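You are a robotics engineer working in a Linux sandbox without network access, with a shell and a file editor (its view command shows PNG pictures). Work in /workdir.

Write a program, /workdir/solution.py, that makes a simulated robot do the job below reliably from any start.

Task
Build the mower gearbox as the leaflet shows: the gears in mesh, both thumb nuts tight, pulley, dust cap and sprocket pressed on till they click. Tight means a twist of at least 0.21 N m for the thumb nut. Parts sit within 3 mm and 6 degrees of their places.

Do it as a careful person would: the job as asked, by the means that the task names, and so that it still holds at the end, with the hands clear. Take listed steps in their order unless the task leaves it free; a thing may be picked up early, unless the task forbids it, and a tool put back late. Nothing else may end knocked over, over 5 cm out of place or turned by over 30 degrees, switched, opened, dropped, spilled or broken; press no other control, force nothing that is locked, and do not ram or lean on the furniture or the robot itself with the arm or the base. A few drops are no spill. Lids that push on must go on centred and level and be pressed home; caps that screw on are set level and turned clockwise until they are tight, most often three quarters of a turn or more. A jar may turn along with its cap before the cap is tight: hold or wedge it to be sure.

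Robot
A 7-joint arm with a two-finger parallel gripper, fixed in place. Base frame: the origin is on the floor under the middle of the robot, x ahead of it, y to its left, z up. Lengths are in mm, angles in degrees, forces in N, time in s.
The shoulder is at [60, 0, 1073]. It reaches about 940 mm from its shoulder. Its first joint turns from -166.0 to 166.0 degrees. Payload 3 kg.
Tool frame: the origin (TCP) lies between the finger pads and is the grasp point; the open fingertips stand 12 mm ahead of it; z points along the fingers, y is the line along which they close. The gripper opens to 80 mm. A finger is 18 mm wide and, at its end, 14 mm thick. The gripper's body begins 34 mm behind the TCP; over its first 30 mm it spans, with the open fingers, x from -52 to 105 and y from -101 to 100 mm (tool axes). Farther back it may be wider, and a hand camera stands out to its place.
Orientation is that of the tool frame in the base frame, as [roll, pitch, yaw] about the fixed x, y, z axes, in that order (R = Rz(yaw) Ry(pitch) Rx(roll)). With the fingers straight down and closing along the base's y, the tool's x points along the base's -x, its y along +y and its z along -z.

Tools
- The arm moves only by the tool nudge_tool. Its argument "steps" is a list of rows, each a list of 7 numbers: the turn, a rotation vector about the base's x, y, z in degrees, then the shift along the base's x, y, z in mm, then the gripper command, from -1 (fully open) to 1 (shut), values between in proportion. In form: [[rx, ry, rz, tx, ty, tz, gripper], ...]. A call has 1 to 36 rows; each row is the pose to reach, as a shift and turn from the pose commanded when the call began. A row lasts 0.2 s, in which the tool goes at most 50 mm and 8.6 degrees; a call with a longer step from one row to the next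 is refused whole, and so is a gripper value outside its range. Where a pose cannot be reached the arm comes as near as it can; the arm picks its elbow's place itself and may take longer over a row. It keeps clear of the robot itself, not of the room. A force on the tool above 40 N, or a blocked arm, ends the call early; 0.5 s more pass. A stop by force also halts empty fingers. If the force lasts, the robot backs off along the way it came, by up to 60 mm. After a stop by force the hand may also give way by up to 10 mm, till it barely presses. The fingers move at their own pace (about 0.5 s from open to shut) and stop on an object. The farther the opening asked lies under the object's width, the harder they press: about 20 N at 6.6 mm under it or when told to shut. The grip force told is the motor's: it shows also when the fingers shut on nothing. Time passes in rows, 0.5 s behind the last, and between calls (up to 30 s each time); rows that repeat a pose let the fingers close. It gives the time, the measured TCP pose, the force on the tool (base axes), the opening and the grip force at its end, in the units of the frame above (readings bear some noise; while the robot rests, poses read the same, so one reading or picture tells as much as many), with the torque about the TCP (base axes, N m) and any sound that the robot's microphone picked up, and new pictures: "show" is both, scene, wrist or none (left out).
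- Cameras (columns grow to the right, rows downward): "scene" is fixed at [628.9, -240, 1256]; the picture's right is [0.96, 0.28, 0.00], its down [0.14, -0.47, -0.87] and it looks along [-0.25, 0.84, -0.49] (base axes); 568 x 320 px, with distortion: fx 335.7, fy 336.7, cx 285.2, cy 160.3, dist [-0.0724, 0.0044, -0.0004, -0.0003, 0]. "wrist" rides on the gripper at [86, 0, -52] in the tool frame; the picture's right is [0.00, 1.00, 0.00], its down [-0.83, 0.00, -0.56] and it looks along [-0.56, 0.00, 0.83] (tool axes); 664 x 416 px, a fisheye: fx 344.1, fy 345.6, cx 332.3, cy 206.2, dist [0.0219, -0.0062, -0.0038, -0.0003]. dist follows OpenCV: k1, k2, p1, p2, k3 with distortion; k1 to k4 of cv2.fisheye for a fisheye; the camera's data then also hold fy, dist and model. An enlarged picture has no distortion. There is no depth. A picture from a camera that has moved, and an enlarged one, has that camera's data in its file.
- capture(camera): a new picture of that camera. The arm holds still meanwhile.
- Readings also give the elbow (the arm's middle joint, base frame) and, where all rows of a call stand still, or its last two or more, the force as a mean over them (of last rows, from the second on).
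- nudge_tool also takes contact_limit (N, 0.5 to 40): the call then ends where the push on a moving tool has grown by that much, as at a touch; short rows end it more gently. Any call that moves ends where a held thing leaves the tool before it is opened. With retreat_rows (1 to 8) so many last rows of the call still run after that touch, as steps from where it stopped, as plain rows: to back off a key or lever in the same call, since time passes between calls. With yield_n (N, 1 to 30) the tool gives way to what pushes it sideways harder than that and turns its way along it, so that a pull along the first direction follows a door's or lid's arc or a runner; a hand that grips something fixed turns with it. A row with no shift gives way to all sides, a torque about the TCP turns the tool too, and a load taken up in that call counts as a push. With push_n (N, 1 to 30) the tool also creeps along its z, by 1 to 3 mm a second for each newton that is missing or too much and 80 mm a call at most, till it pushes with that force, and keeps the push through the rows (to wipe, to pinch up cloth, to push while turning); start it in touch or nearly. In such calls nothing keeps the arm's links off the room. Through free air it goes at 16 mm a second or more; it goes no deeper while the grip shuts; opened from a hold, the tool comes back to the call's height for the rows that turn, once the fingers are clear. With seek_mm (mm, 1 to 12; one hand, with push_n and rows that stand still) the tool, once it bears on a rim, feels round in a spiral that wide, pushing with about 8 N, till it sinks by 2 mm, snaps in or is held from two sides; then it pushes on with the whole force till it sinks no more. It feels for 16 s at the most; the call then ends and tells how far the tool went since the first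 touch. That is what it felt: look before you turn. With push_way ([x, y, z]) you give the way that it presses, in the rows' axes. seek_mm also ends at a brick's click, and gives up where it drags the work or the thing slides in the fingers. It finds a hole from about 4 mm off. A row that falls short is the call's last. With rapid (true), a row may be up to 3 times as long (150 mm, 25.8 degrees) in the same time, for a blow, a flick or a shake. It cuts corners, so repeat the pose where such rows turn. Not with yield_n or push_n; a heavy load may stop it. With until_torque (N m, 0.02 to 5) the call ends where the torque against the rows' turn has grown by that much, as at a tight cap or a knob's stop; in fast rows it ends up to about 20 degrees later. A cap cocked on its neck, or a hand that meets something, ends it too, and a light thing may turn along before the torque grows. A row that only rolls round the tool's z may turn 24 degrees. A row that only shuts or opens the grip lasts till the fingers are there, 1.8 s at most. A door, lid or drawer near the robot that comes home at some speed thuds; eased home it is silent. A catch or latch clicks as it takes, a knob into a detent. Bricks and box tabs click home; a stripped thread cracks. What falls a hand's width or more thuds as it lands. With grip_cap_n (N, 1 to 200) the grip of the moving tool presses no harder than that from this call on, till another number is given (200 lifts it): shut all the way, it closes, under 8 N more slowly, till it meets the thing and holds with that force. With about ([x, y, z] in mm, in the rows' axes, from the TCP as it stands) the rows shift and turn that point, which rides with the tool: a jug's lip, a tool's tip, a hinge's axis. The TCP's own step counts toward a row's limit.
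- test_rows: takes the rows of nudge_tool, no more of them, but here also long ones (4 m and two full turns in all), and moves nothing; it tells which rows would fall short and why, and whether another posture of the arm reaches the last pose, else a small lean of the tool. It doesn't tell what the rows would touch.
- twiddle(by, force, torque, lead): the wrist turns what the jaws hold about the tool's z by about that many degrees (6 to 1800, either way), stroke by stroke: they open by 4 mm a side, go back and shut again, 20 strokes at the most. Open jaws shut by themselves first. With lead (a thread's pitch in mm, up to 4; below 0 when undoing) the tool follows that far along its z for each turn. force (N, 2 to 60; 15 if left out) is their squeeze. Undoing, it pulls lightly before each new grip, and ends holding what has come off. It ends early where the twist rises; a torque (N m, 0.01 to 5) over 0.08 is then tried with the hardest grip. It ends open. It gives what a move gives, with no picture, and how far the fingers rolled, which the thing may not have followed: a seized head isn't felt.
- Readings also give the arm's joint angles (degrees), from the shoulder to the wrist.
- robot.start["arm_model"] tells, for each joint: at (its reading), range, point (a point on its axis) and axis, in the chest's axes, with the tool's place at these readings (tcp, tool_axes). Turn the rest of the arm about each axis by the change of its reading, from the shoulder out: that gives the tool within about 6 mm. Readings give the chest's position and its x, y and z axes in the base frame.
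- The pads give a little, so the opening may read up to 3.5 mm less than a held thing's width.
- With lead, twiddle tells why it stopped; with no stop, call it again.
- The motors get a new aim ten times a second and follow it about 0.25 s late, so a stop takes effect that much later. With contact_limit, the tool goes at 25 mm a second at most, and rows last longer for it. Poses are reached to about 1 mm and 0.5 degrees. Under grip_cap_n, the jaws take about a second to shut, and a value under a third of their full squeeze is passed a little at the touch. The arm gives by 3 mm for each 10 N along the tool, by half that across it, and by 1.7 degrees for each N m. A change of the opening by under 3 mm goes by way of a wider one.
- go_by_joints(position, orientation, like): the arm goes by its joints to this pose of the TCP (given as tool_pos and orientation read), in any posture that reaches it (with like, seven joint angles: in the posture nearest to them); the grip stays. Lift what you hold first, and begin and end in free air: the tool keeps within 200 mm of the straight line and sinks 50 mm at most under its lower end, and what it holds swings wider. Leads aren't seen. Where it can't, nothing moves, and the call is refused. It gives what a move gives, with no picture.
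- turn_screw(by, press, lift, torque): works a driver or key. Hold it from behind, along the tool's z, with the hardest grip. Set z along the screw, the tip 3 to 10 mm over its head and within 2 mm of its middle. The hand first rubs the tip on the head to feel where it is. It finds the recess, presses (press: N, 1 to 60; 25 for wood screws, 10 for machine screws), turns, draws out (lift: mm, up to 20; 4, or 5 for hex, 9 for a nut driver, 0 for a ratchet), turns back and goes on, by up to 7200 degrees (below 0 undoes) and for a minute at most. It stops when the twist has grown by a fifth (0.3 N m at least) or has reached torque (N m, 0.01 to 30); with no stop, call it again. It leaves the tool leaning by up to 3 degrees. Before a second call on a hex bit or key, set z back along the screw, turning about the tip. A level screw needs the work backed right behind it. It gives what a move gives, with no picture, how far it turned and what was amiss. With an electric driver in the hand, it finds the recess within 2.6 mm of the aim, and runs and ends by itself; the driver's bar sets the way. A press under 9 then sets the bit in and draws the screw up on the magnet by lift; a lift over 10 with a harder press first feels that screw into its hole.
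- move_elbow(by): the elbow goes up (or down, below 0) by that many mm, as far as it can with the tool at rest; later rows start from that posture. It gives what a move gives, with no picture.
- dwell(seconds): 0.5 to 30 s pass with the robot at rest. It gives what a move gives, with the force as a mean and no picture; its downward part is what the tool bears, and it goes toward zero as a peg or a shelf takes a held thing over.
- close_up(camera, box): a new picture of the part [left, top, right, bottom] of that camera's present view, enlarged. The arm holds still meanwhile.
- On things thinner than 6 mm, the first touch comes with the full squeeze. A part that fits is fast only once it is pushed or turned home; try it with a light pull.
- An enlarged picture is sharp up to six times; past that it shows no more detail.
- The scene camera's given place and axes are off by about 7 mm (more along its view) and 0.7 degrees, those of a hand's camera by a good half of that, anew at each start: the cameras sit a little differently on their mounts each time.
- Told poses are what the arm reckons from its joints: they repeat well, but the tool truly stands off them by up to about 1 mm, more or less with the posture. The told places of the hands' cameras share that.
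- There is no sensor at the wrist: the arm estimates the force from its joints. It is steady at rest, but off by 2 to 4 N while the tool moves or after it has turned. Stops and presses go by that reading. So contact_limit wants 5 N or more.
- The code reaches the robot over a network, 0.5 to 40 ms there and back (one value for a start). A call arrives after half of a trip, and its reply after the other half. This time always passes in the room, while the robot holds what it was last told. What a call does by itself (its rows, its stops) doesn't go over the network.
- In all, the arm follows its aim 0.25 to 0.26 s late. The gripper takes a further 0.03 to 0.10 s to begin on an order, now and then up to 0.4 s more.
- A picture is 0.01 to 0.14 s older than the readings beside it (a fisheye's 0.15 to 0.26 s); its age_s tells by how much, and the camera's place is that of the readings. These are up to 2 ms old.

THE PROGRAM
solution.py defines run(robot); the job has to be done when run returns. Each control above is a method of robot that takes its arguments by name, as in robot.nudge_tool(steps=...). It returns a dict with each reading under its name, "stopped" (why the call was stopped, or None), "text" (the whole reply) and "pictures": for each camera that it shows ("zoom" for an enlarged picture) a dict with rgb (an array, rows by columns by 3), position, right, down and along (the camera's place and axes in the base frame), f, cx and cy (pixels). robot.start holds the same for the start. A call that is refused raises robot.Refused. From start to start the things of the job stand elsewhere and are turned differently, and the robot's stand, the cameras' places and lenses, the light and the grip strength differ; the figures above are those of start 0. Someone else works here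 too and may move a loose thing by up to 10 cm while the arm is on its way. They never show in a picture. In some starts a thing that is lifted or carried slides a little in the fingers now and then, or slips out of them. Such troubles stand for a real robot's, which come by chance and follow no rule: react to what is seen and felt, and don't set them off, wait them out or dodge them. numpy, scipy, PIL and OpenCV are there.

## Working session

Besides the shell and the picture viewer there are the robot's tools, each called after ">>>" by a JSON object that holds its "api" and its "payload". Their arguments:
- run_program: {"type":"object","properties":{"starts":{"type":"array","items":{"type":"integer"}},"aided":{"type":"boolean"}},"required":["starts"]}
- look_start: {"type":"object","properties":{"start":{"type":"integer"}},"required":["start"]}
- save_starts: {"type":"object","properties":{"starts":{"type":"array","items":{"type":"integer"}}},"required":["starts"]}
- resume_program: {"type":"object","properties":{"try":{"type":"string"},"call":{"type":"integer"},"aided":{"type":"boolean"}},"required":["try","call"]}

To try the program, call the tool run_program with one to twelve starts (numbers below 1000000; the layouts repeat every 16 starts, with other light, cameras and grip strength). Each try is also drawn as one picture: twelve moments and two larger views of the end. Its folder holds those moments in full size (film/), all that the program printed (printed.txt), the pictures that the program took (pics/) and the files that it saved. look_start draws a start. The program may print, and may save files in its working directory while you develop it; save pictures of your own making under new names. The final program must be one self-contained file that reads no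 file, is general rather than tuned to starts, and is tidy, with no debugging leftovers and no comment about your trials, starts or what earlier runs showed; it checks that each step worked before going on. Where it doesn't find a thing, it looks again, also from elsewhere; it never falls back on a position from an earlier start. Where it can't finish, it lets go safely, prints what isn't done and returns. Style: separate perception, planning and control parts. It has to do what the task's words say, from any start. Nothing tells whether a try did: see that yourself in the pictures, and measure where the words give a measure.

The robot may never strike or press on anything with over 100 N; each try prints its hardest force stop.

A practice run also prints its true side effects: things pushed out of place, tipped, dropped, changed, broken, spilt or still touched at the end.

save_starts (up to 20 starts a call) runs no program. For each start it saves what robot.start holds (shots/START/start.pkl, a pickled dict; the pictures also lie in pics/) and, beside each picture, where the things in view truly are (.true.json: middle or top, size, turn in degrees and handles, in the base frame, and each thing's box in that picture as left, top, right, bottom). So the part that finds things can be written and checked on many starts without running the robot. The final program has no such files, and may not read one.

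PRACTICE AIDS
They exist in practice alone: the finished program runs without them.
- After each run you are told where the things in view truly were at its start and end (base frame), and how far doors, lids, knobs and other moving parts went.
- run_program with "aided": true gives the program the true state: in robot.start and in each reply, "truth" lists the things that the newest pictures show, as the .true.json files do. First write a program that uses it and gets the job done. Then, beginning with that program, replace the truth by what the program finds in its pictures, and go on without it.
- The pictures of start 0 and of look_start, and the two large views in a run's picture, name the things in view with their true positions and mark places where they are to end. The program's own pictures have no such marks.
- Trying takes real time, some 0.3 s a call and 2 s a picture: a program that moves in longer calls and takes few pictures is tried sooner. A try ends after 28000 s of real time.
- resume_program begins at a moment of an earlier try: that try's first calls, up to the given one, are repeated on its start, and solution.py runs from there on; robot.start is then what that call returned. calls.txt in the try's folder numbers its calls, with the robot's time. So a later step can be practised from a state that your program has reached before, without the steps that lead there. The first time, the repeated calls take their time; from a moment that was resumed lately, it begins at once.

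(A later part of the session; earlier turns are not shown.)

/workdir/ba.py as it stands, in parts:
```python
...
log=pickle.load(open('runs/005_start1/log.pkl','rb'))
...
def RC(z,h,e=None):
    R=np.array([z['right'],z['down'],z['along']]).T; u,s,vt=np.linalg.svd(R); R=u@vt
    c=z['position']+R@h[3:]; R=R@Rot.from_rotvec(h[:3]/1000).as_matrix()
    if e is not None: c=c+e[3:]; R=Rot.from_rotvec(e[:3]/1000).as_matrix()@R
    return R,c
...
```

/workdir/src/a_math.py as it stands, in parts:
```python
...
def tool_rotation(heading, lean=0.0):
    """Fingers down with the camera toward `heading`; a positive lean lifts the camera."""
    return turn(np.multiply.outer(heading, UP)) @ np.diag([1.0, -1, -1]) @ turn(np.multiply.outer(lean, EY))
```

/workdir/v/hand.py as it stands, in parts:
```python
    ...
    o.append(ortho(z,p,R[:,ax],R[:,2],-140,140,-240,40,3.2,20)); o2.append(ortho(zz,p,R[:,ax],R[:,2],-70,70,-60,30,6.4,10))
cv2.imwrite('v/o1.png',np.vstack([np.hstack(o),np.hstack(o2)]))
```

>>> {"api": "run_program", "payload": {"starts": [0,1,2,3,5,7,8,9,10,12], "aided": true}}

```text
start 0: the program crashed; ended at 16 s after 15 calls; force stops 0; side effects: none; picture: runs/008_start0/film.png
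truly, at the start (base frame, mm): flanged bush middle [188.0, 789.0, 763.0], turned 134.0 degrees; flanged bush middle [557.0, 660.0, 749.0], turned -42.0 degrees; flanged bush middle [272.0, 643.0, 763.0], turned 108.0 degrees; flanged bush middle [470.0, 339.0, 763.0], turned 36.0 degrees; flanged bush middle [578.0, 204.0, 763.0], turned 150.0 degrees; pinion shaft middle [179.0, 582.0, 796.0], turned -178.0 degrees; double gear shaft middle [398.0, 797.0, 782.0], turned 138.0 degrees; large gear shaft middle [209.0, 682.0, 796.0], turned -45.0 degrees; pillar middle [506.0, 644.0, 774.0], turned 102.0 degrees; pillar middle [738.0, 419.0, 774.0], turned -22.0 degrees; bridge plate middle [339.0, 467.0, 771.0], turned -45.0 degrees; thumb nut middle [552.0, 576.0, 764.0], turned -1.0 degrees; thumb nut middle [668.0, 493.0, 764.0], turned -77.0 degrees; belt pulley middle [344.0, 361.0, 756.0], turned 79.0 degrees; dust cap middle [221.0, 474.0, 750.0], turned -94.0 degrees; drive sprocket middle [452.0, 256.0, 752.0], turned 83.0 degrees
truly, at the end (base frame, mm): flanged bush middle [188.0, 789.0, 763.0], turned 134.0 degrees; flanged bush middle [328.0, 767.0, 763.0], turned -165.0 degrees; flanged bush middle [557.0, 660.0, 749.0], turned -42.0 degrees; flanged bush middle [272.0, 643.0, 763.0], turned 108.0 degrees; flanged bush middle [470.0, 339.0, 763.0], turned 36.0 degrees; flanged bush middle [578.0, 204.0, 763.0], turned 150.0 degrees; pinion shaft middle [179.0, 582.0, 796.0], turned -178.0 degrees; double gear shaft middle [398.0, 797.0, 782.0], turned 138.0 degrees; large gear shaft middle [209.0, 682.0, 796.0], turned -45.0 degrees; pillar middle [506.0, 644.0, 774.0], turned 102.0 degrees; pillar middle [738.0, 419.0, 774.0], turned -22.0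 degrees; bridge plate middle [339.0, 467.0, 771.0], turned -45.0 degrees; thumb nut middle [552.0, 576.0, 764.0], turned -1.0 degrees; thumb nut middle [668.0, 493.0, 764.0], turned -77.0 degrees; belt pulley middle [344.0, 361.0, 756.0], turned 79.0 degrees; dust cap middle [221.0, 474.0, 750.0], turned -94.0 degrees
Traceback (most recent call last):
  File "solution.py", line 176, in run
    for x in (300,100,-100,-300): look('A',(x,70),-90,14,330)
                                  ~~~~^^^^^^^^^^^^^^^^^^^^^^^
  File "solution.py", line 170, in look
    r=robot.go_by_joints(position=P[:3,3].tolist(),orientation=Rotation.from_matrix(P[:3,:3]).as_euler('xyz',degrees=True).tolist(),like=np.degrees(q[i]).tolist())
Refused: it found no way there; nothing moved

start 1: the program ran to its end; ended at 39 s after 34 calls; force stops 0; side effects: none; picture: runs/008_start1/film.png
truly, at the start (base frame, mm): flanged bush middle [379.0, 158.0, 749.0], turned -78.0 degrees; flanged bush middle [763.0, 271.0, 749.0], turned -123.0 degrees; flanged bush middle [547.0, 311.0, 763.0], turned -138.0 degrees; flanged bush middle [388.0, -140.0, 749.0], turned -106.0 degrees; flanged bush middle [736.0, 72.0, 751.0], turned 152.0 degrees; flanged bush middle [735.0, -161.0, 751.0], turned 41.0 degrees; pinion shaft middle [737.0, 196.0, 782.0], turned -58.0 degrees; double gear shaft middle [627.0, 545.0, 777.0], turned 124.0 degrees; large gear shaft middle [530.0, 385.0, 796.0], turned -90.0 degrees; pillar middle [528.0, -214.0, 774.0], turned -151.0 degrees; pillar middle [739.0, 28.0, 760.0], turned 69.0 degrees; bridge plate middle [470.0, 140.0, 771.0], turned -90.0 degrees; thumb nut middle [447.0, -155.0, 764.0], turned 146.0 degrees; thumb nut middle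 [764.0, -31.0, 750.0], turned -77.0 degrees; belt pulley middle [530.0, -75.0, 764.0], turned -90.0 degrees; dust cap middle [440.0, -79.0, 764.0], turned 102.0 degrees
truly, at the end (base frame, mm): flanged bush middle [379.0, 158.0, 749.0], turned -78.0 degrees; flanged bush middle [763.0, 271.0, 749.0], turned -123.0 degrees; flanged bush middle [547.0, 311.0, 763.0], turned -138.0 degrees; flanged bush middle [388.0, -140.0, 749.0], turned -106.0 degrees; flanged bush middle [736.0, 72.0, 751.0], turned 152.0 degrees; flanged bush middle [735.0, -161.0, 751.0], turned 41.0 degrees; pinion shaft middle [737.0, 196.0, 782.0], turned -58.0 degrees; double gear shaft middle [627.0, 545.0, 777.0], turned 124.0 degrees; large gear shaft middle [530.0, 385.0, 796.0], turned -90.0 degrees; pillar middle [528.0, -214.0, 774.0], turned -151.0 degrees; pillar middle [739.0, 28.0, 760.0], turned 69.0 degrees; bridge plate middle [470.0, 140.0, 771.0], turned -90.0 degrees; thumb nut middle [447.0, -155.0, 764.0], turned 146.0 degrees; thumb nut middle [764.0, -31.0, 750.0], turned -77.0 degrees; belt pulley middle [530.0, -75.0, 764.0], turned -90.0 degrees; dust cap middle [440.0, -79.0, 764.0], turned 102.0 degrees

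start 2: the program crashed; ended at 17 s after 17 calls; force stops 0; side effects: none; picture: runs/008_start2/film.png
truly, at the start (base frame, mm): flanged bush middle [312.0, 745.0, 763.0], turned -65.0 degrees; flanged bush middle [110.0, 573.0, 763.0], turned 45.0 degrees; flanged bush middle [172.0, 534.0, 763.0], turned -178.0 degrees; flanged bush middle [546.0, 528.0, 763.0], turned 125.0 degrees; flanged bush middle [547.0, 185.0, 763.0], turned -42.0 degrees; flanged bush middle [540.0, 413.0, 763.0], turned -77.0 degrees; pinion shaft middle [394.0, 731.0, 782.0], turned 165.0 degrees; double gear shaft middle [219.0, 743.0, 796.0], turned -45.0 degrees; large gear shaft middle [118.0, 740.0, 780.0], turned 29.0 degrees; pillar middle [461.0, 156.0, 750.0], turned 135.0 degrees; pillar middle [609.0, 465.0, 774.0], turned 7.0 degrees; bridge plate middle [304.0, 431.0, 771.0], turned -45.0 degrees; thumb nut middle [604.0, 233.0, 764.0], turned 174.0 degrees; thumb nut middle [289.0, 301.0, 750.0], turned 147.0 degrees; belt pulley middle [489.0, 590.0, 764.0], turned 83.0 degrees; dust cap middle [513.0, 207.0, 764.0], turned -147.0 degrees
truly, at the end (base frame, mm): flanged bush middle [312.0, 745.0, 763.0], turned -65.0 degrees; flanged bush middle [110.0, 573.0, 763.0], turned 45.0 degrees; flanged bush middle [172.0, 534.0, 763.0], turned -178.0 degrees; flanged bush middle [546.0, 528.0, 763.0], turned 125.0 degrees; flanged bush middle [547.0, 185.0, 763.0], turned -42.0 degrees; flanged bush middle [540.0, 413.0, 763.0], turned -77.0 degrees; pinion shaft middle [394.0, 731.0, 782.0], turned 165.0 degrees; double gear shaft middle [219.0, 743.0, 796.0], turned -45.0 degrees; large gear shaft middle [118.0, 740.0, 780.0], turned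 29.0 degrees; pillar middle [461.0, 156.0, 750.0], turned 135.0 degrees; pillar middle [609.0, 465.0, 774.0], turned 7.0 degrees; bridge plate middle [304.0, 431.0, 771.0], turned -45.0 degrees; thumb nut middle [604.0, 233.0, 764.0], turned 174.0 degrees; thumb nut middle [289.0, 301.0, 750.0], turned 147.0 degrees; belt pulley middle [489.0, 590.0, 764.0], turned 83.0 degrees; dust cap middle [513.0, 207.0, 764.0], turned -147.0 degrees
Traceback (most recent call last):
  File "solution.py", line 176, in run
    for x in (300,100,-100,-300): look('A',(x,70),-90,14,330)
                                  ~~~~^^^^^^^^^^^^^^^^^^^^^^^
  File "solution.py", line 170, in look
    r=robot.go_by_joints(position=P[:3,3].tolist(),orientation=Rotation.from_matrix(P[:3,:3]).as_euler('xyz',degrees=True).tolist(),like=np.degrees(q[i]).tolist())
Refused: it found no way there; nothing moved

start 3: the program crashed; ended at 19 s after 17 calls; force stops 0; side effects: none; picture: runs/008_start3/film.png
truly, at the start (base frame, mm): flanged bush middle [153.0, 404.0, 749.0], turned 12.0 degrees; flanged bush middle [309.0, 731.0, 752.0], turned -49.0 degrees; flanged bush middle [77.0, 544.0, 763.0], turned -95.0 degrees; flanged bush middle [199.0, 336.0, 749.0], turned -178.0 degrees; flanged bush middle [149.0, 555.0, 763.0], turned -73.0 degrees; flanged bush middle [508.0, 208.0, 763.0], turned 29.0 degrees; pinion shaft middle [93.0, 823.0, 782.0], turned 44.0 degrees; double gear shaft middle [220.0, 817.0, 782.0], turned 66.0 degrees; large gear shaft middle [102.0, 647.0, 796.0], turned -45.0 degrees; pillar middle [387.0, 681.0, 760.0], turned 123.0 degrees; pillar middle [409.0, 573.0, 774.0], turned 154.0 degrees; bridge plate middle [233.0, 431.0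, 771.0], turned -45.0 degrees; thumb nut middle [356.0, 255.0, 764.0], turned -85.0 degrees; thumb nut middle [590.0, 213.0, 750.0], turned 20.0 degrees; belt pulley middle [536.0, 504.0, 759.0], turned 118.0 degrees; dust cap middle [424.0, 149.0, 750.0], turned 7.0 degrees
truly, at the end (base frame, mm): flanged bush middle [153.0, 404.0, 749.0], turned 12.0 degrees; flanged bush middle [309.0, 731.0, 752.0], turned -49.0 degrees; flanged bush middle [77.0, 544.0, 763.0], turned -95.0 degrees; flanged bush middle [199.0, 336.0, 749.0], turned -178.0 degrees; flanged bush middle [149.0, 555.0, 763.0], turned -73.0 degrees; flanged bush middle [508.0, 208.0, 763.0], turned 29.0 degrees; pinion shaft middle [93.0, 823.0, 782.0], turned 44.0 degrees; double gear shaft middle [220.0, 817.0, 782.0], turned 66.0 degrees; large gear shaft middle [102.0, 647.0, 796.0], turned -45.0 degrees; pillar middle [387.0, 681.0, 760.0], turned 123.0 degrees; pillar middle [409.0, 573.0, 774.0], turned 154.0 degrees; bridge plate middle [233.0, 431.0, 771.0], turned -45.0 degrees; thumb nut middle [356.0, 255.0, 764.0], turned -85.0 degrees; thumb nut middle [590.0, 213.0, 750.0], turned 20.0 degrees; belt pulley middle [536.0, 504.0, 759.0], turned 118.0 degrees; dust cap middle [424.0, 149.0, 750.0], turned 7.0 degrees
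Traceback (most recent call last):
  File "solution.py", line 176, in run
    for x in (300,100,-100,-300): look('A',(x,70),-90,14,330)
                                  ~~~~^^^^^^^^^^^^^^^^^^^^^^^
  File "solution.py", line 170, in look
    r=robot.go_by_joints(position=P[:3,3].tolist(),orientation=Rotation.from_matrix(P[:3,:3]).as_euler('xyz',degrees=True).tolist(),like=np.degrees(q[i]).tolist())
Refused: it found no way there; nothing moved

start 5: the program crashed; ended at 17 s after 17 calls; force stops 0; side effects: none; picture: runs/008_start5/film.png
truly, at the start (base frame, mm): flanged bush middle [230.0, 603.0, 763.0], turned -39.0 degrees; flanged bush middle [282.0, 329.0, 749.0], turned -75.0 degrees; flanged bush middle [432.0, 685.0, 749.0], turned -35.0 degrees; flanged bush middle [592.0, 581.0, 749.0], turned 110.0 degrees; flanged bush middle [474.0, 591.0, 763.0], turned -120.0 degrees; flanged bush middle [616.0, 455.0, 763.0], turned 164.0 degrees; pinion shaft middle [370.0, 751.0, 782.0], turned 71.0 degrees; double gear shaft middle [163.0, 812.0, 782.0], turned 78.0 degrees; large gear shaft middle [173.0, 647.0, 796.0], turned -45.0 degrees; pillar middle [624.0, 399.0, 774.0], turned -62.0 degrees; pillar middle [527.0, 396.0, 774.0], turned 16.0 degrees; bridge plate middle [304.0, 431.0, 771.0], turned -45.0 degrees; thumb nut middle [619.0, 263.0, 764.0], turned -26.0 degrees; thumb nut middle [387.0, 279.0, 764.0], turned 140.0 degrees; belt pulley middle [710.0, 434.0, 750.0], turned 156.0 degrees; dust cap middle [667.0, 315.0, 764.0], turned -23.0 degrees
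truly, at the end (base frame, mm): flanged bush middle [230.0, 603.0, 763.0], turned -39.0 degrees; flanged bush middle [282.0, 329.0, 749.0], turned -75.0 degrees; flanged bush middle [432.0, 685.0, 749.0], turned -35.0 degrees; flanged bush middle [592.0, 581.0, 749.0], turned 110.0 degrees; flanged bush middle [474.0, 591.0, 763.0], turned -120.0 degrees; flanged bush middle [616.0, 455.0, 763.0], turned 164.0 degrees; pinion shaft middle [370.0, 751.0, 782.0], turned 71.0 degrees; double gear shaft middle [163.0, 812.0, 782.0], turned 78.0 degrees; large gear shaft middle [173.0, 647.0, 796.0], turned -45.0 degrees; pillar middle [624.0, 399.0, 774.0], turned -62.0 degrees; pillar middle [527.0, 396.0, 774.0], turned 16.0 degrees; bridge plate middle [304.0, 431.0, 771.0], turned -45.0 degrees; thumb nut middle [619.0, 263.0, 764.0], turned -26.0 degrees; thumb nut middle [387.0, 279.0, 764.0], turned 140.0 degrees; belt pulley middle [710.0, 434.0, 750.0], turned 156.0 degrees; dust cap middle [667.0, 315.0, 764.0], turned -23.0 degrees
Traceback (most recent call last):
  File "solution.py", line 176, in run
    for x in (300,100,-100,-300): look('A',(x,70),-90,14,330)
                                  ~~~~^^^^^^^^^^^^^^^^^^^^^^^
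  File "solution.py", line 170, in look
    r=robot.go_by_joints(position=P[:3,3].tolist(),orientation=Rotation.from_matrix(P[:3,:3]).as_euler('xyz',degrees=True).tolist(),like=np.degrees(q[i]).tolist())
Refused: it found no way there; nothing moved

start 7: the program crashed; ended at 17 s after 17 calls; force stops 0; side effects: none; picture: runs/008_start7/film.png
truly, at the start (base frame, mm): flanged bush middle [53.0, 644.0, 763.0], turned -87.0 degrees; flanged bush middle [226.0, 393.0, 749.0], turned -63.0 degrees; flanged bush middle [122.0, 843.0, 752.0], turned -136.0 degrees; flanged bush middle [543.0, 580.0, 751.0], turned 135.0 degrees; flanged bush middle [424.0, 649.0, 763.0], turned 27.0 degrees; flanged bush middle [381.0, 227.0, 749.0], turned -107.0 degrees; pinion shaft middle [106.0, 533.0, 782.0], turned -7.0 degrees; double gear shaft middle [184.0, 778.0, 796.0], turned -45.0 degrees; large gear shaft middle [295.0, 822.0, 782.0], turned 48.0 degrees; pillar middle [583.0, 443.0, 774.0], turned -69.0 degrees; pillar middle [500.0, 210.0, 774.0], turned -150.0 degrees; bridge plate middle [269.0, 467.0, 771.0], turned -45.0 degrees; thumb nut middle [436.0, 721.0, 750.0], turned 32.0 degrees; thumb nut middle [436.0, 182.0, 754.0], turned 128.0 degrees; belt pulley middle [660.0, 390.0, 764.0], turned 123.0 degrees; dust cap middle [537.0, 268.0, 764.0], turned 59.0 degrees
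truly, at the end (base frame, mm): flanged bush middle [53.0, 644.0, 763.0], turned -87.0 degrees; flanged bush middle [226.0, 393.0, 749.0], turned -63.0 degrees; flanged bush middle [122.0, 843.0, 752.0], turned -136.0 degrees; flanged bush middle [543.0, 580.0, 751.0], turned 135.0 degrees; flanged bush middle [424.0, 649.0, 763.0], turned 27.0 degrees; flanged bush middle [381.0, 227.0, 749.0], turned -107.0 degrees; pinion shaft middle [106.0, 533.0, 782.0], turned -7.0 degrees; double gear shaft middle [184.0, 778.0, 796.0], turned -45.0 degrees; large gear shaft middle [295.0, 822.0, 782.0], turned 48.0 degrees; pillar middle [583.0, 443.0, 774.0], turned -69.0 degrees; pillar middle [500.0, 210.0, 774.0], turned -150.0 degrees; bridge plate middle [269.0, 467.0, 771.0], turned -45.0 degrees; thumb nut middle [436.0, 721.0, 750.0], turned 32.0 degrees; thumb nut middle [436.0, 182.0, 754.0], turned 128.0 degrees; belt pulley middle [660.0, 390.0, 764.0], turned 123.0 degrees; dust cap middle [537.0, 268.0, 764.0], turned 59.0 degrees
Traceback (most recent call last):
  File "solution.py", line 176, in run
    for x in (300,100,-100,-300): look('A',(x,70),-90,14,330)
                                  ~~~~^^^^^^^^^^^^^^^^^^^^^^^
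  File "solution.py", line 170, in look
    r=robot.go_by_joints(position=P[:3,3].tolist(),orientation=Rotation.from_matrix(P[:3,:3]).as_euler('xyz',degrees=True).tolist(),like=np.degrees(q[i]).tolist())
Refused: it found no way there; nothing moved

start 8: the program crashed; ended at 17 s after 17 calls; force stops 0; side effects: none; picture: runs/008_start8/film.png
truly, at the start (base frame, mm): flanged bush middle [310.0, 354.0, 763.0], turned -112.0 degrees; flanged bush middle [250.0, 375.0, 749.0], turned 33.0 degrees; flanged bush middle [314.0, 295.0, 749.0], turned 120.0 degrees; flanged bush middle [489.0, 109.0, 749.0], turned -3.0 degrees; flanged bush middle [751.0, 404.0, 749.0], turned 93.0 degrees; flanged bush middle [675.0, 344.0, 763.0], turned -8.0 degrees; pinion shaft middle [381.0, 726.0, 782.0], turned 48.0 degrees; double gear shaft middle [254.0, 707.0, 796.0], turned -45.0 degrees; large gear shaft middle [130.0, 749.0, 773.0], turned -130.0 degrees; pillar middle [650.0, 485.0, 760.0], turned -54.0 degrees; pillar middle [559.0, 117.0, 774.0], turned -132.0 degrees; bridge plate middle [339.0, 396.0, 771.0], turned -45.0 degrees; thumb nut middle [508.0, 324.0, 764.0], turned 172.0 degrees; thumb nut middle [646.0, 422.0, 764.0], turned 151.0 degrees; belt pulley middle [655.0, 224.0, 764.0], turned -133.0 degrees; dust cap middle [401.0, 243.0, 750.0], turned 84.0 degrees
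truly, at the end (base frame, mm): flanged bush middle [310.0, 354.0, 763.0], turned -112.0 degrees; flanged bush middle [250.0, 375.0, 749.0], turned 33.0 degrees; flanged bush middle [314.0, 295.0, 749.0], turned 120.0 degrees; flanged bush middle [489.0, 109.0, 749.0], turned -3.0 degrees; flanged bush middle [751.0, 404.0, 749.0], turned 93.0 degrees; flanged bush middle [675.0, 344.0, 763.0], turned -8.0 degrees; pinion shaft middle [381.0, 726.0, 782.0], turned 48.0 degrees; double gear shaft middle [254.0, 707.0, 796.0], turned -45.0 degrees; large gear shaft middle [130.0, 749.0, 773.0], turned -130.0 degrees; pillar middle [650.0, 485.0, 760.0], turned -54.0 degrees; pillar middle [559.0, 117.0, 774.0], turned -132.0 degrees; bridge plate middle [339.0, 396.0, 771.0], turned -45.0 degrees; thumb nut middle [508.0, 324.0, 764.0], turned 172.0 degrees; thumb nut middle [646.0, 422.0, 764.0], turned 151.0 degrees; belt pulley middle [655.0, 224.0, 764.0], turned -133.0 degrees; dust cap middle [401.0, 243.0, 750.0], turned 84.0 degrees
Traceback (most recent call last):
  File "solution.py", line 176, in run
    for x in (300,100,-100,-300): look('A',(x,70),-90,14,330)
                                  ~~~~^^^^^^^^^^^^^^^^^^^^^^^
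  File "solution.py", line 170, in look
    r=robot.go_by_joints(position=P[:3,3].tolist(),orientation=Rotation.from_matrix(P[:3,:3]).as_euler('xyz',degrees=True).tolist(),like=np.degrees(q[i]).tolist())
Refused: it found no way there; nothing moved

start 9: the program crashed; ended at 18 s after 17 calls; force stops 0; side effects: none; picture: runs/008_start9/film.png
truly, at the start (base frame, mm): flanged bush middle [51.0, 754.0, 763.0], turned -105.0 degrees; flanged bush middle [121.0, 433.0, 749.0], turned -111.0 degrees; flanged bush middle [552.0, 458.0, 763.0], turned -26.0 degrees; flanged bush middle [448.0, 412.0, 763.0], turned 37.0 degrees; flanged bush middle [604.0, 436.0, 751.0], turned 142.0 degrees; flanged bush middle [369.0, 184.0, 749.0], turned -74.0 degrees; pinion shaft middle [282.0, 756.0, 782.0], turned -97.0 degrees; double gear shaft middle [78.0, 833.0, 779.0], turned -116.0 degrees; large gear shaft middle [76.0, 525.0, 796.0], turned -144.0 degrees; pillar middle [293.0, 248.0, 760.0], turned -85.0 degrees; pillar middle [466.0, 533.0, 774.0], turned 148.0 degrees; bridge plate middle [233.0, 431.0, 771.0], turned -45.0 degrees; thumb nut middle [356.0, 668.0, 764.0], turned -34.0 degrees; thumb nut middle [426.0, 571.0, 764.0], turned 87.0 degrees; belt pulley middle [645.0, 376.0, 764.0], turned 4.0 degrees; dust cap middle [556.0, 286.0, 764.0], turned 125.0 degrees
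truly, at the end (base frame, mm): flanged bush middle [51.0, 754.0, 763.0], turned -105.0 degrees; flanged bush middle [121.0, 433.0, 749.0], turned -111.0 degrees; flanged bush middle [552.0, 458.0, 763.0], turned -26.0 degrees; flanged bush middle [448.0, 412.0, 763.0], turned 37.0 degrees; flanged bush middle [604.0, 436.0, 751.0], turned 142.0 degrees; flanged bush middle [369.0, 184.0, 749.0], turned -74.0 degrees; pinion shaft middle [282.0, 756.0, 782.0], turned -97.0 degrees; double gear shaft middle [78.0, 833.0, 779.0], turned -116.0 degrees; large gear shaft middle [76.0, 525.0, 796.0], turned -144.0 degrees; pillar middle [293.0, 248.0, 760.0], turned -85.0 degrees; pillar middle [466.0, 533.0, 774.0], turned 148.0 degrees; bridge plate middle [233.0, 431.0, 771.0], turned -45.0 degrees; thumb nut middle [356.0, 668.0, 764.0], turned -34.0 degrees; thumb nut middle [426.0, 571.0, 764.0], turned 87.0 degrees; belt pulley middle [645.0, 376.0, 764.0], turned 4.0 degrees; dust cap middle [556.0, 286.0, 764.0], turned 125.0 degrees
Traceback (most recent call last):
  File "solution.py", line 176, in run
    for x in (300,100,-100,-300): look('A',(x,70),-90,14,330)
                                  ~~~~^^^^^^^^^^^^^^^^^^^^^^^
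  File "solution.py", line 170, in look
    r=robot.go_by_joints(position=P[:3,3].tolist(),orientation=Rotation.from_matrix(P[:3,:3]).as_euler('xyz',degrees=True).tolist(),like=np.degrees(q[i]).tolist())
Refused: it found no way there; nothing moved

start 10: the program crashed; ended at 16 s after 17 calls; force stops 0; side effects: none; picture: runs/008_start10/film.png
truly, at the start (base frame, mm): flanged bush middle [344.0, 277.0, 749.0], turned 22.0 degrees; flanged bush middle [326.0, 501.0, 763.0], turned -45.0 degrees; flanged bush middle [505.0, 632.0, 749.0], turned -164.0 degrees; flanged bush middle [140.0, 570.0, 763.0], turned 61.0 degrees; flanged bush middle [690.0, 223.0, 752.0], turned -147.0 degrees; flanged bush middle [581.0, 580.0, 749.0], turned 166.0 degrees; pinion shaft middle [411.0, 711.0, 782.0], turned -139.0 degrees; double gear shaft middle [152.0, 716.0, 796.0], turned 165.0 degrees; large gear shaft middle [371.0, 778.0, 772.0], turned -59.0 degrees; pillar middle [455.0, 692.0, 760.0], turned -25.0 degrees; pillar middle [730.0, 365.0, 774.0], turned -46.0 degrees; bridge plate middle [339.0, 396.0, 771.0], turned -45.0 degrees; thumb nut middle [626.0, 206.0, 764.0], turned 93.0 degrees; thumb nut middle [601.0, 154.0, 764.0], turned -171.0 degrees; belt pulley middle [615.0, 514.0, 755.0], turned -146.0 degrees; dust cap middle [535.0, 366.0, 764.0], turned -170.0 degrees
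truly, at the end (base frame, mm): flanged bush middle [344.0, 277.0, 749.0], turned 22.0 degrees; flanged bush middle [326.0, 501.0, 763.0], turned -45.0 degrees; flanged bush middle [505.0, 632.0, 749.0], turned -164.0 degrees; flanged bush middle [140.0, 570.0, 763.0], turned 61.0 degrees; flanged bush middle [690.0, 223.0, 752.0], turned -147.0 degrees; flanged bush middle [581.0, 580.0, 749.0], turned 166.0 degrees; pinion shaft middle [411.0, 711.0, 782.0], turned -139.0 degrees; double gear shaft middle [152.0, 716.0, 796.0], turned 165.0 degrees; large gear shaft middle [371.0, 778.0, 772.0], turned -59.0 degrees; pillar middle [455.0, 692.0, 760.0], turned -25.0 degrees; pillar middle [730.0, 365.0, 774.0], turned -46.0 degrees; bridge plate middle [339.0, 396.0, 771.0], turned -45.0 degrees; thumb nut middle [626.0, 206.0, 764.0], turned 93.0 degrees; thumb nut middle [601.0, 154.0, 764.0], turned -171.0 degrees; belt pulley middle [615.0, 514.0, 755.0], turned -146.0 degrees; dust cap middle [535.0, 366.0, 764.0], turned -170.0 degrees
Traceback (most recent call last):
  File "solution.py", line 176, in run
    for x in (300,100,-100,-300): look('A',(x,70),-90,14,330)
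                                  ~~~~^^^^^^^^^^^^^^^^^^^^^^^
  File "solution.py", line 170, in look
    r=robot.go_by_joints(position=P[:3,3].tolist(),orientation=Rotation.from_matrix(P[:3,:3]).as_euler('xyz',degrees=True).tolist(),like=np.degrees(q[i]).tolist())
Refused: it found no way there; nothing moved

start 12: the program crashed; ended at 17 s after 17 calls; force stops 0; side effects: none; picture: runs/008_start12/film.png
truly, at the start (base frame, mm): flanged bush middle [379.0, 296.0, 763.0], turned -65.0 degrees; flanged bush middle [450.0, 265.0, 763.0], turned -40.0 degrees; flanged bush middle [461.0, 696.0, 749.0], turned -42.0 degrees; flanged bush middle [153.0, 487.0, 749.0], turned -179.0 degrees; flanged bush middle [392.0, 668.0, 763.0], turned 7.0 degrees; flanged bush middle [474.0, 592.0, 763.0], turned -158.0 degrees; pinion shaft middle [267.0, 789.0, 796.0], turned 120.0 degrees; double gear shaft middle [170.0, 817.0, 782.0], turned -180.0 degrees; large gear shaft middle [173.0, 647.0, 796.0], turned -45.0 degrees; pillar middle [556.0, 598.0, 760.0], turned -51.0 degrees; pillar middle [691.0, 457.0, 760.0], turned -62.0 degrees; bridge plate middle [304.0, 431.0, 771.0], turned -45.0 degrees; thumb nut middle [551.0, 521.0, 764.0], turned 17.0 degrees; thumb nut middle [641.0, 388.0, 764.0], turned 69.0 degrees; belt pulley middle [286.0, 344.0, 756.0], turned 80.0 degrees; dust cap middle [192.0, 408.0, 750.0], turned 165.0 degrees
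truly, at the end (base frame, mm): flanged bush middle [379.0, 296.0, 763.0], turned -65.0 degrees; flanged bush middle [450.0, 265.0, 763.0], turned -40.0 degrees; flanged bush middle [461.0, 696.0, 749.0], turned -42.0 degrees; flanged bush middle [153.0, 487.0, 749.0], turned -179.0 degrees; flanged bush middle [392.0, 668.0, 763.0], turned 7.0 degrees; flanged bush middle [474.0, 592.0, 763.0], turned -158.0 degrees; pinion shaft middle [267.0, 789.0, 796.0], turned 120.0 degrees; double gear shaft middle [170.0, 817.0, 782.0], turned -180.0 degrees; large gear shaft middle [173.0, 647.0, 796.0], turned -45.0 degrees; pillar middle [556.0, 598.0, 760.0], turned -51.0 degrees; pillar middle [691.0, 457.0, 760.0], turned -62.0 degrees; bridge plate middle [304.0, 431.0, 771.0], turned -45.0 degrees; thumb nut middle [551.0, 521.0, 764.0], turned 17.0 degrees; thumb nut middle [641.0, 388.0, 764.0], turned 69.0 degrees; belt pulley middle [286.0, 344.0, 756.0], turned 80.0 degrees; dust cap middle [192.0, 408.0, 750.0], turned 165.0 degrees
Traceback (most recent call last):
  File "solution.py", line 176, in run
    for x in (300,100,-100,-300): look('A',(x,70),-90,14,330)
                                  ~~~~^^^^^^^^^^^^^^^^^^^^^^^
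  File "solution.py", line 170, in look
    r=robot.go_by_joints(position=P[:3,3].tolist(),orientation=Rotation.from_matrix(P[:3,:3]).as_euler('xyz',degrees=True).tolist(),like=np.degrees(q[i]).tolist())
Refused: it found no way there; nothing moved
```

```bash
cd /workdir; cat runs/008_start0/log.txt
```

```text
cal 0 True [455.2 583.2 968.4] [455.5, 583.4, 968.3] [55. 44.  0. 65.  2. 84. 10.] [55.2, 44.5, -0.1, 64.9, 2.9, 84.7, 9.3] 2.8 4.7 None
cal 0 True [412.9 595.6 964.9] [412.9, 596.2, 965.3] [60. 31. -0. 90. -2. 59. 96.] [60.1, 31.1, -0.3, 90.1, -2.0, 58.9, 95.9] 2.8 3.8 None
cal 0 True [367.7 566.3 952.6] [367.5, 566.0, 953.2] [ 65.  21.  -1. 110. -17.  43.  70.] [61.7, 20.8, 1.9, 110.5, -18.5, 42.8, 71.2] 1.4 2.8 None
cal 0 True [438.3 495.7 952.6] [438.5, 495.3, 952.5] [ 51.  16.   1. 119.  13.  34. -43.] [49.8, 16.4, 2.0, 119.0, 12.6, 33.7, -43.1] 3.4 4.0 None
cal 0 True [467.6 540.9 964.9] [467.5, 541.2, 965.3] [ 53.  28.   0.  95.   2.  56. -73.] [50.3, 28.0, 2.7, 95.3, 0.5, 56.1, -72.9] 1.5 3.0 None
A 5 True [ 706.7  403.5 1005. ] [706.3, 403.6, 1005.0] [ 35.  56.  -1.  41.  -9.  90. -55.] [35.7, 56.0, -2.5, 40.7, -8.0, 90.3, -55.5] 2.3 3.7 None
A 0 True [ 560.4  547.  1005. ] [560.1, 546.8, 1004.0] [47. 57.  0. 38.  1. 97.  2.] [48.2, 56.4, -2.0, 39.1, 2.0, 96.8, 2.1] 2.1 3.3 None
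```

```bash
cd /workdir
python3 - <<'EOF'
import pickle,numpy as np,cv2
from ba import RC
D=pickle.load(open('runs/008_start1/log.pkl','rb')); B=D['B']; h=np.array([-1.57,7.34,-4.78,-3.7,-2.68,-1.19])
s=2.2; x0,x1,y0,y1=-430,430,-290,230
u,v=np.meshgrid(np.arange(int((x1-x0)*s))/s+x0,y1-np.arange(int((y1-y0)*s))/s)
X=np.stack([u,v,0*u+1],-1)@B[:3,:3].T+B[:3,3]
best=np.full(u.shape,1e9); out=np.zeros(u.shape+(3,),np.uint8)
for tag,r,z in D['log']:
    R,c=RC(z,h); q=(X-c)@R; a=(q[...,0]/q[...,2]*z['f']+z['cx']).astype('f4'); b=(q[...,1]/q[...,2]*z['f']+z['cy']).astype('f4')
    d=np.hypot(X[...,0]-c[0],X[...,1]-c[1]); ok=(a>0)&(a<663)&(b>0)&(b<620)&(d<best)
    out[ok]=cv2.remap(z['rgb'][:,:,::-1].copy(),a,b,cv2.INTER_LINEAR)[ok]; best[ok]=d[ok]
for t in range(-400,430,50):
    x=int((t-x0)*s); out[::5,x]=(255,255,0); cv2.putText(out,str(t),(x+1,12),0,.4,(0,255,255),1)
for t in range(-250,230,50):
    y=int((y1-t)*s); out[y,::5]=(255,255,0); cv2.putText(out,str(t),(1,y-2),0,.4,(0,255,255),1)
cv2.imwrite('v/o1.png',out)
EOF
```

```text
(no output)
```

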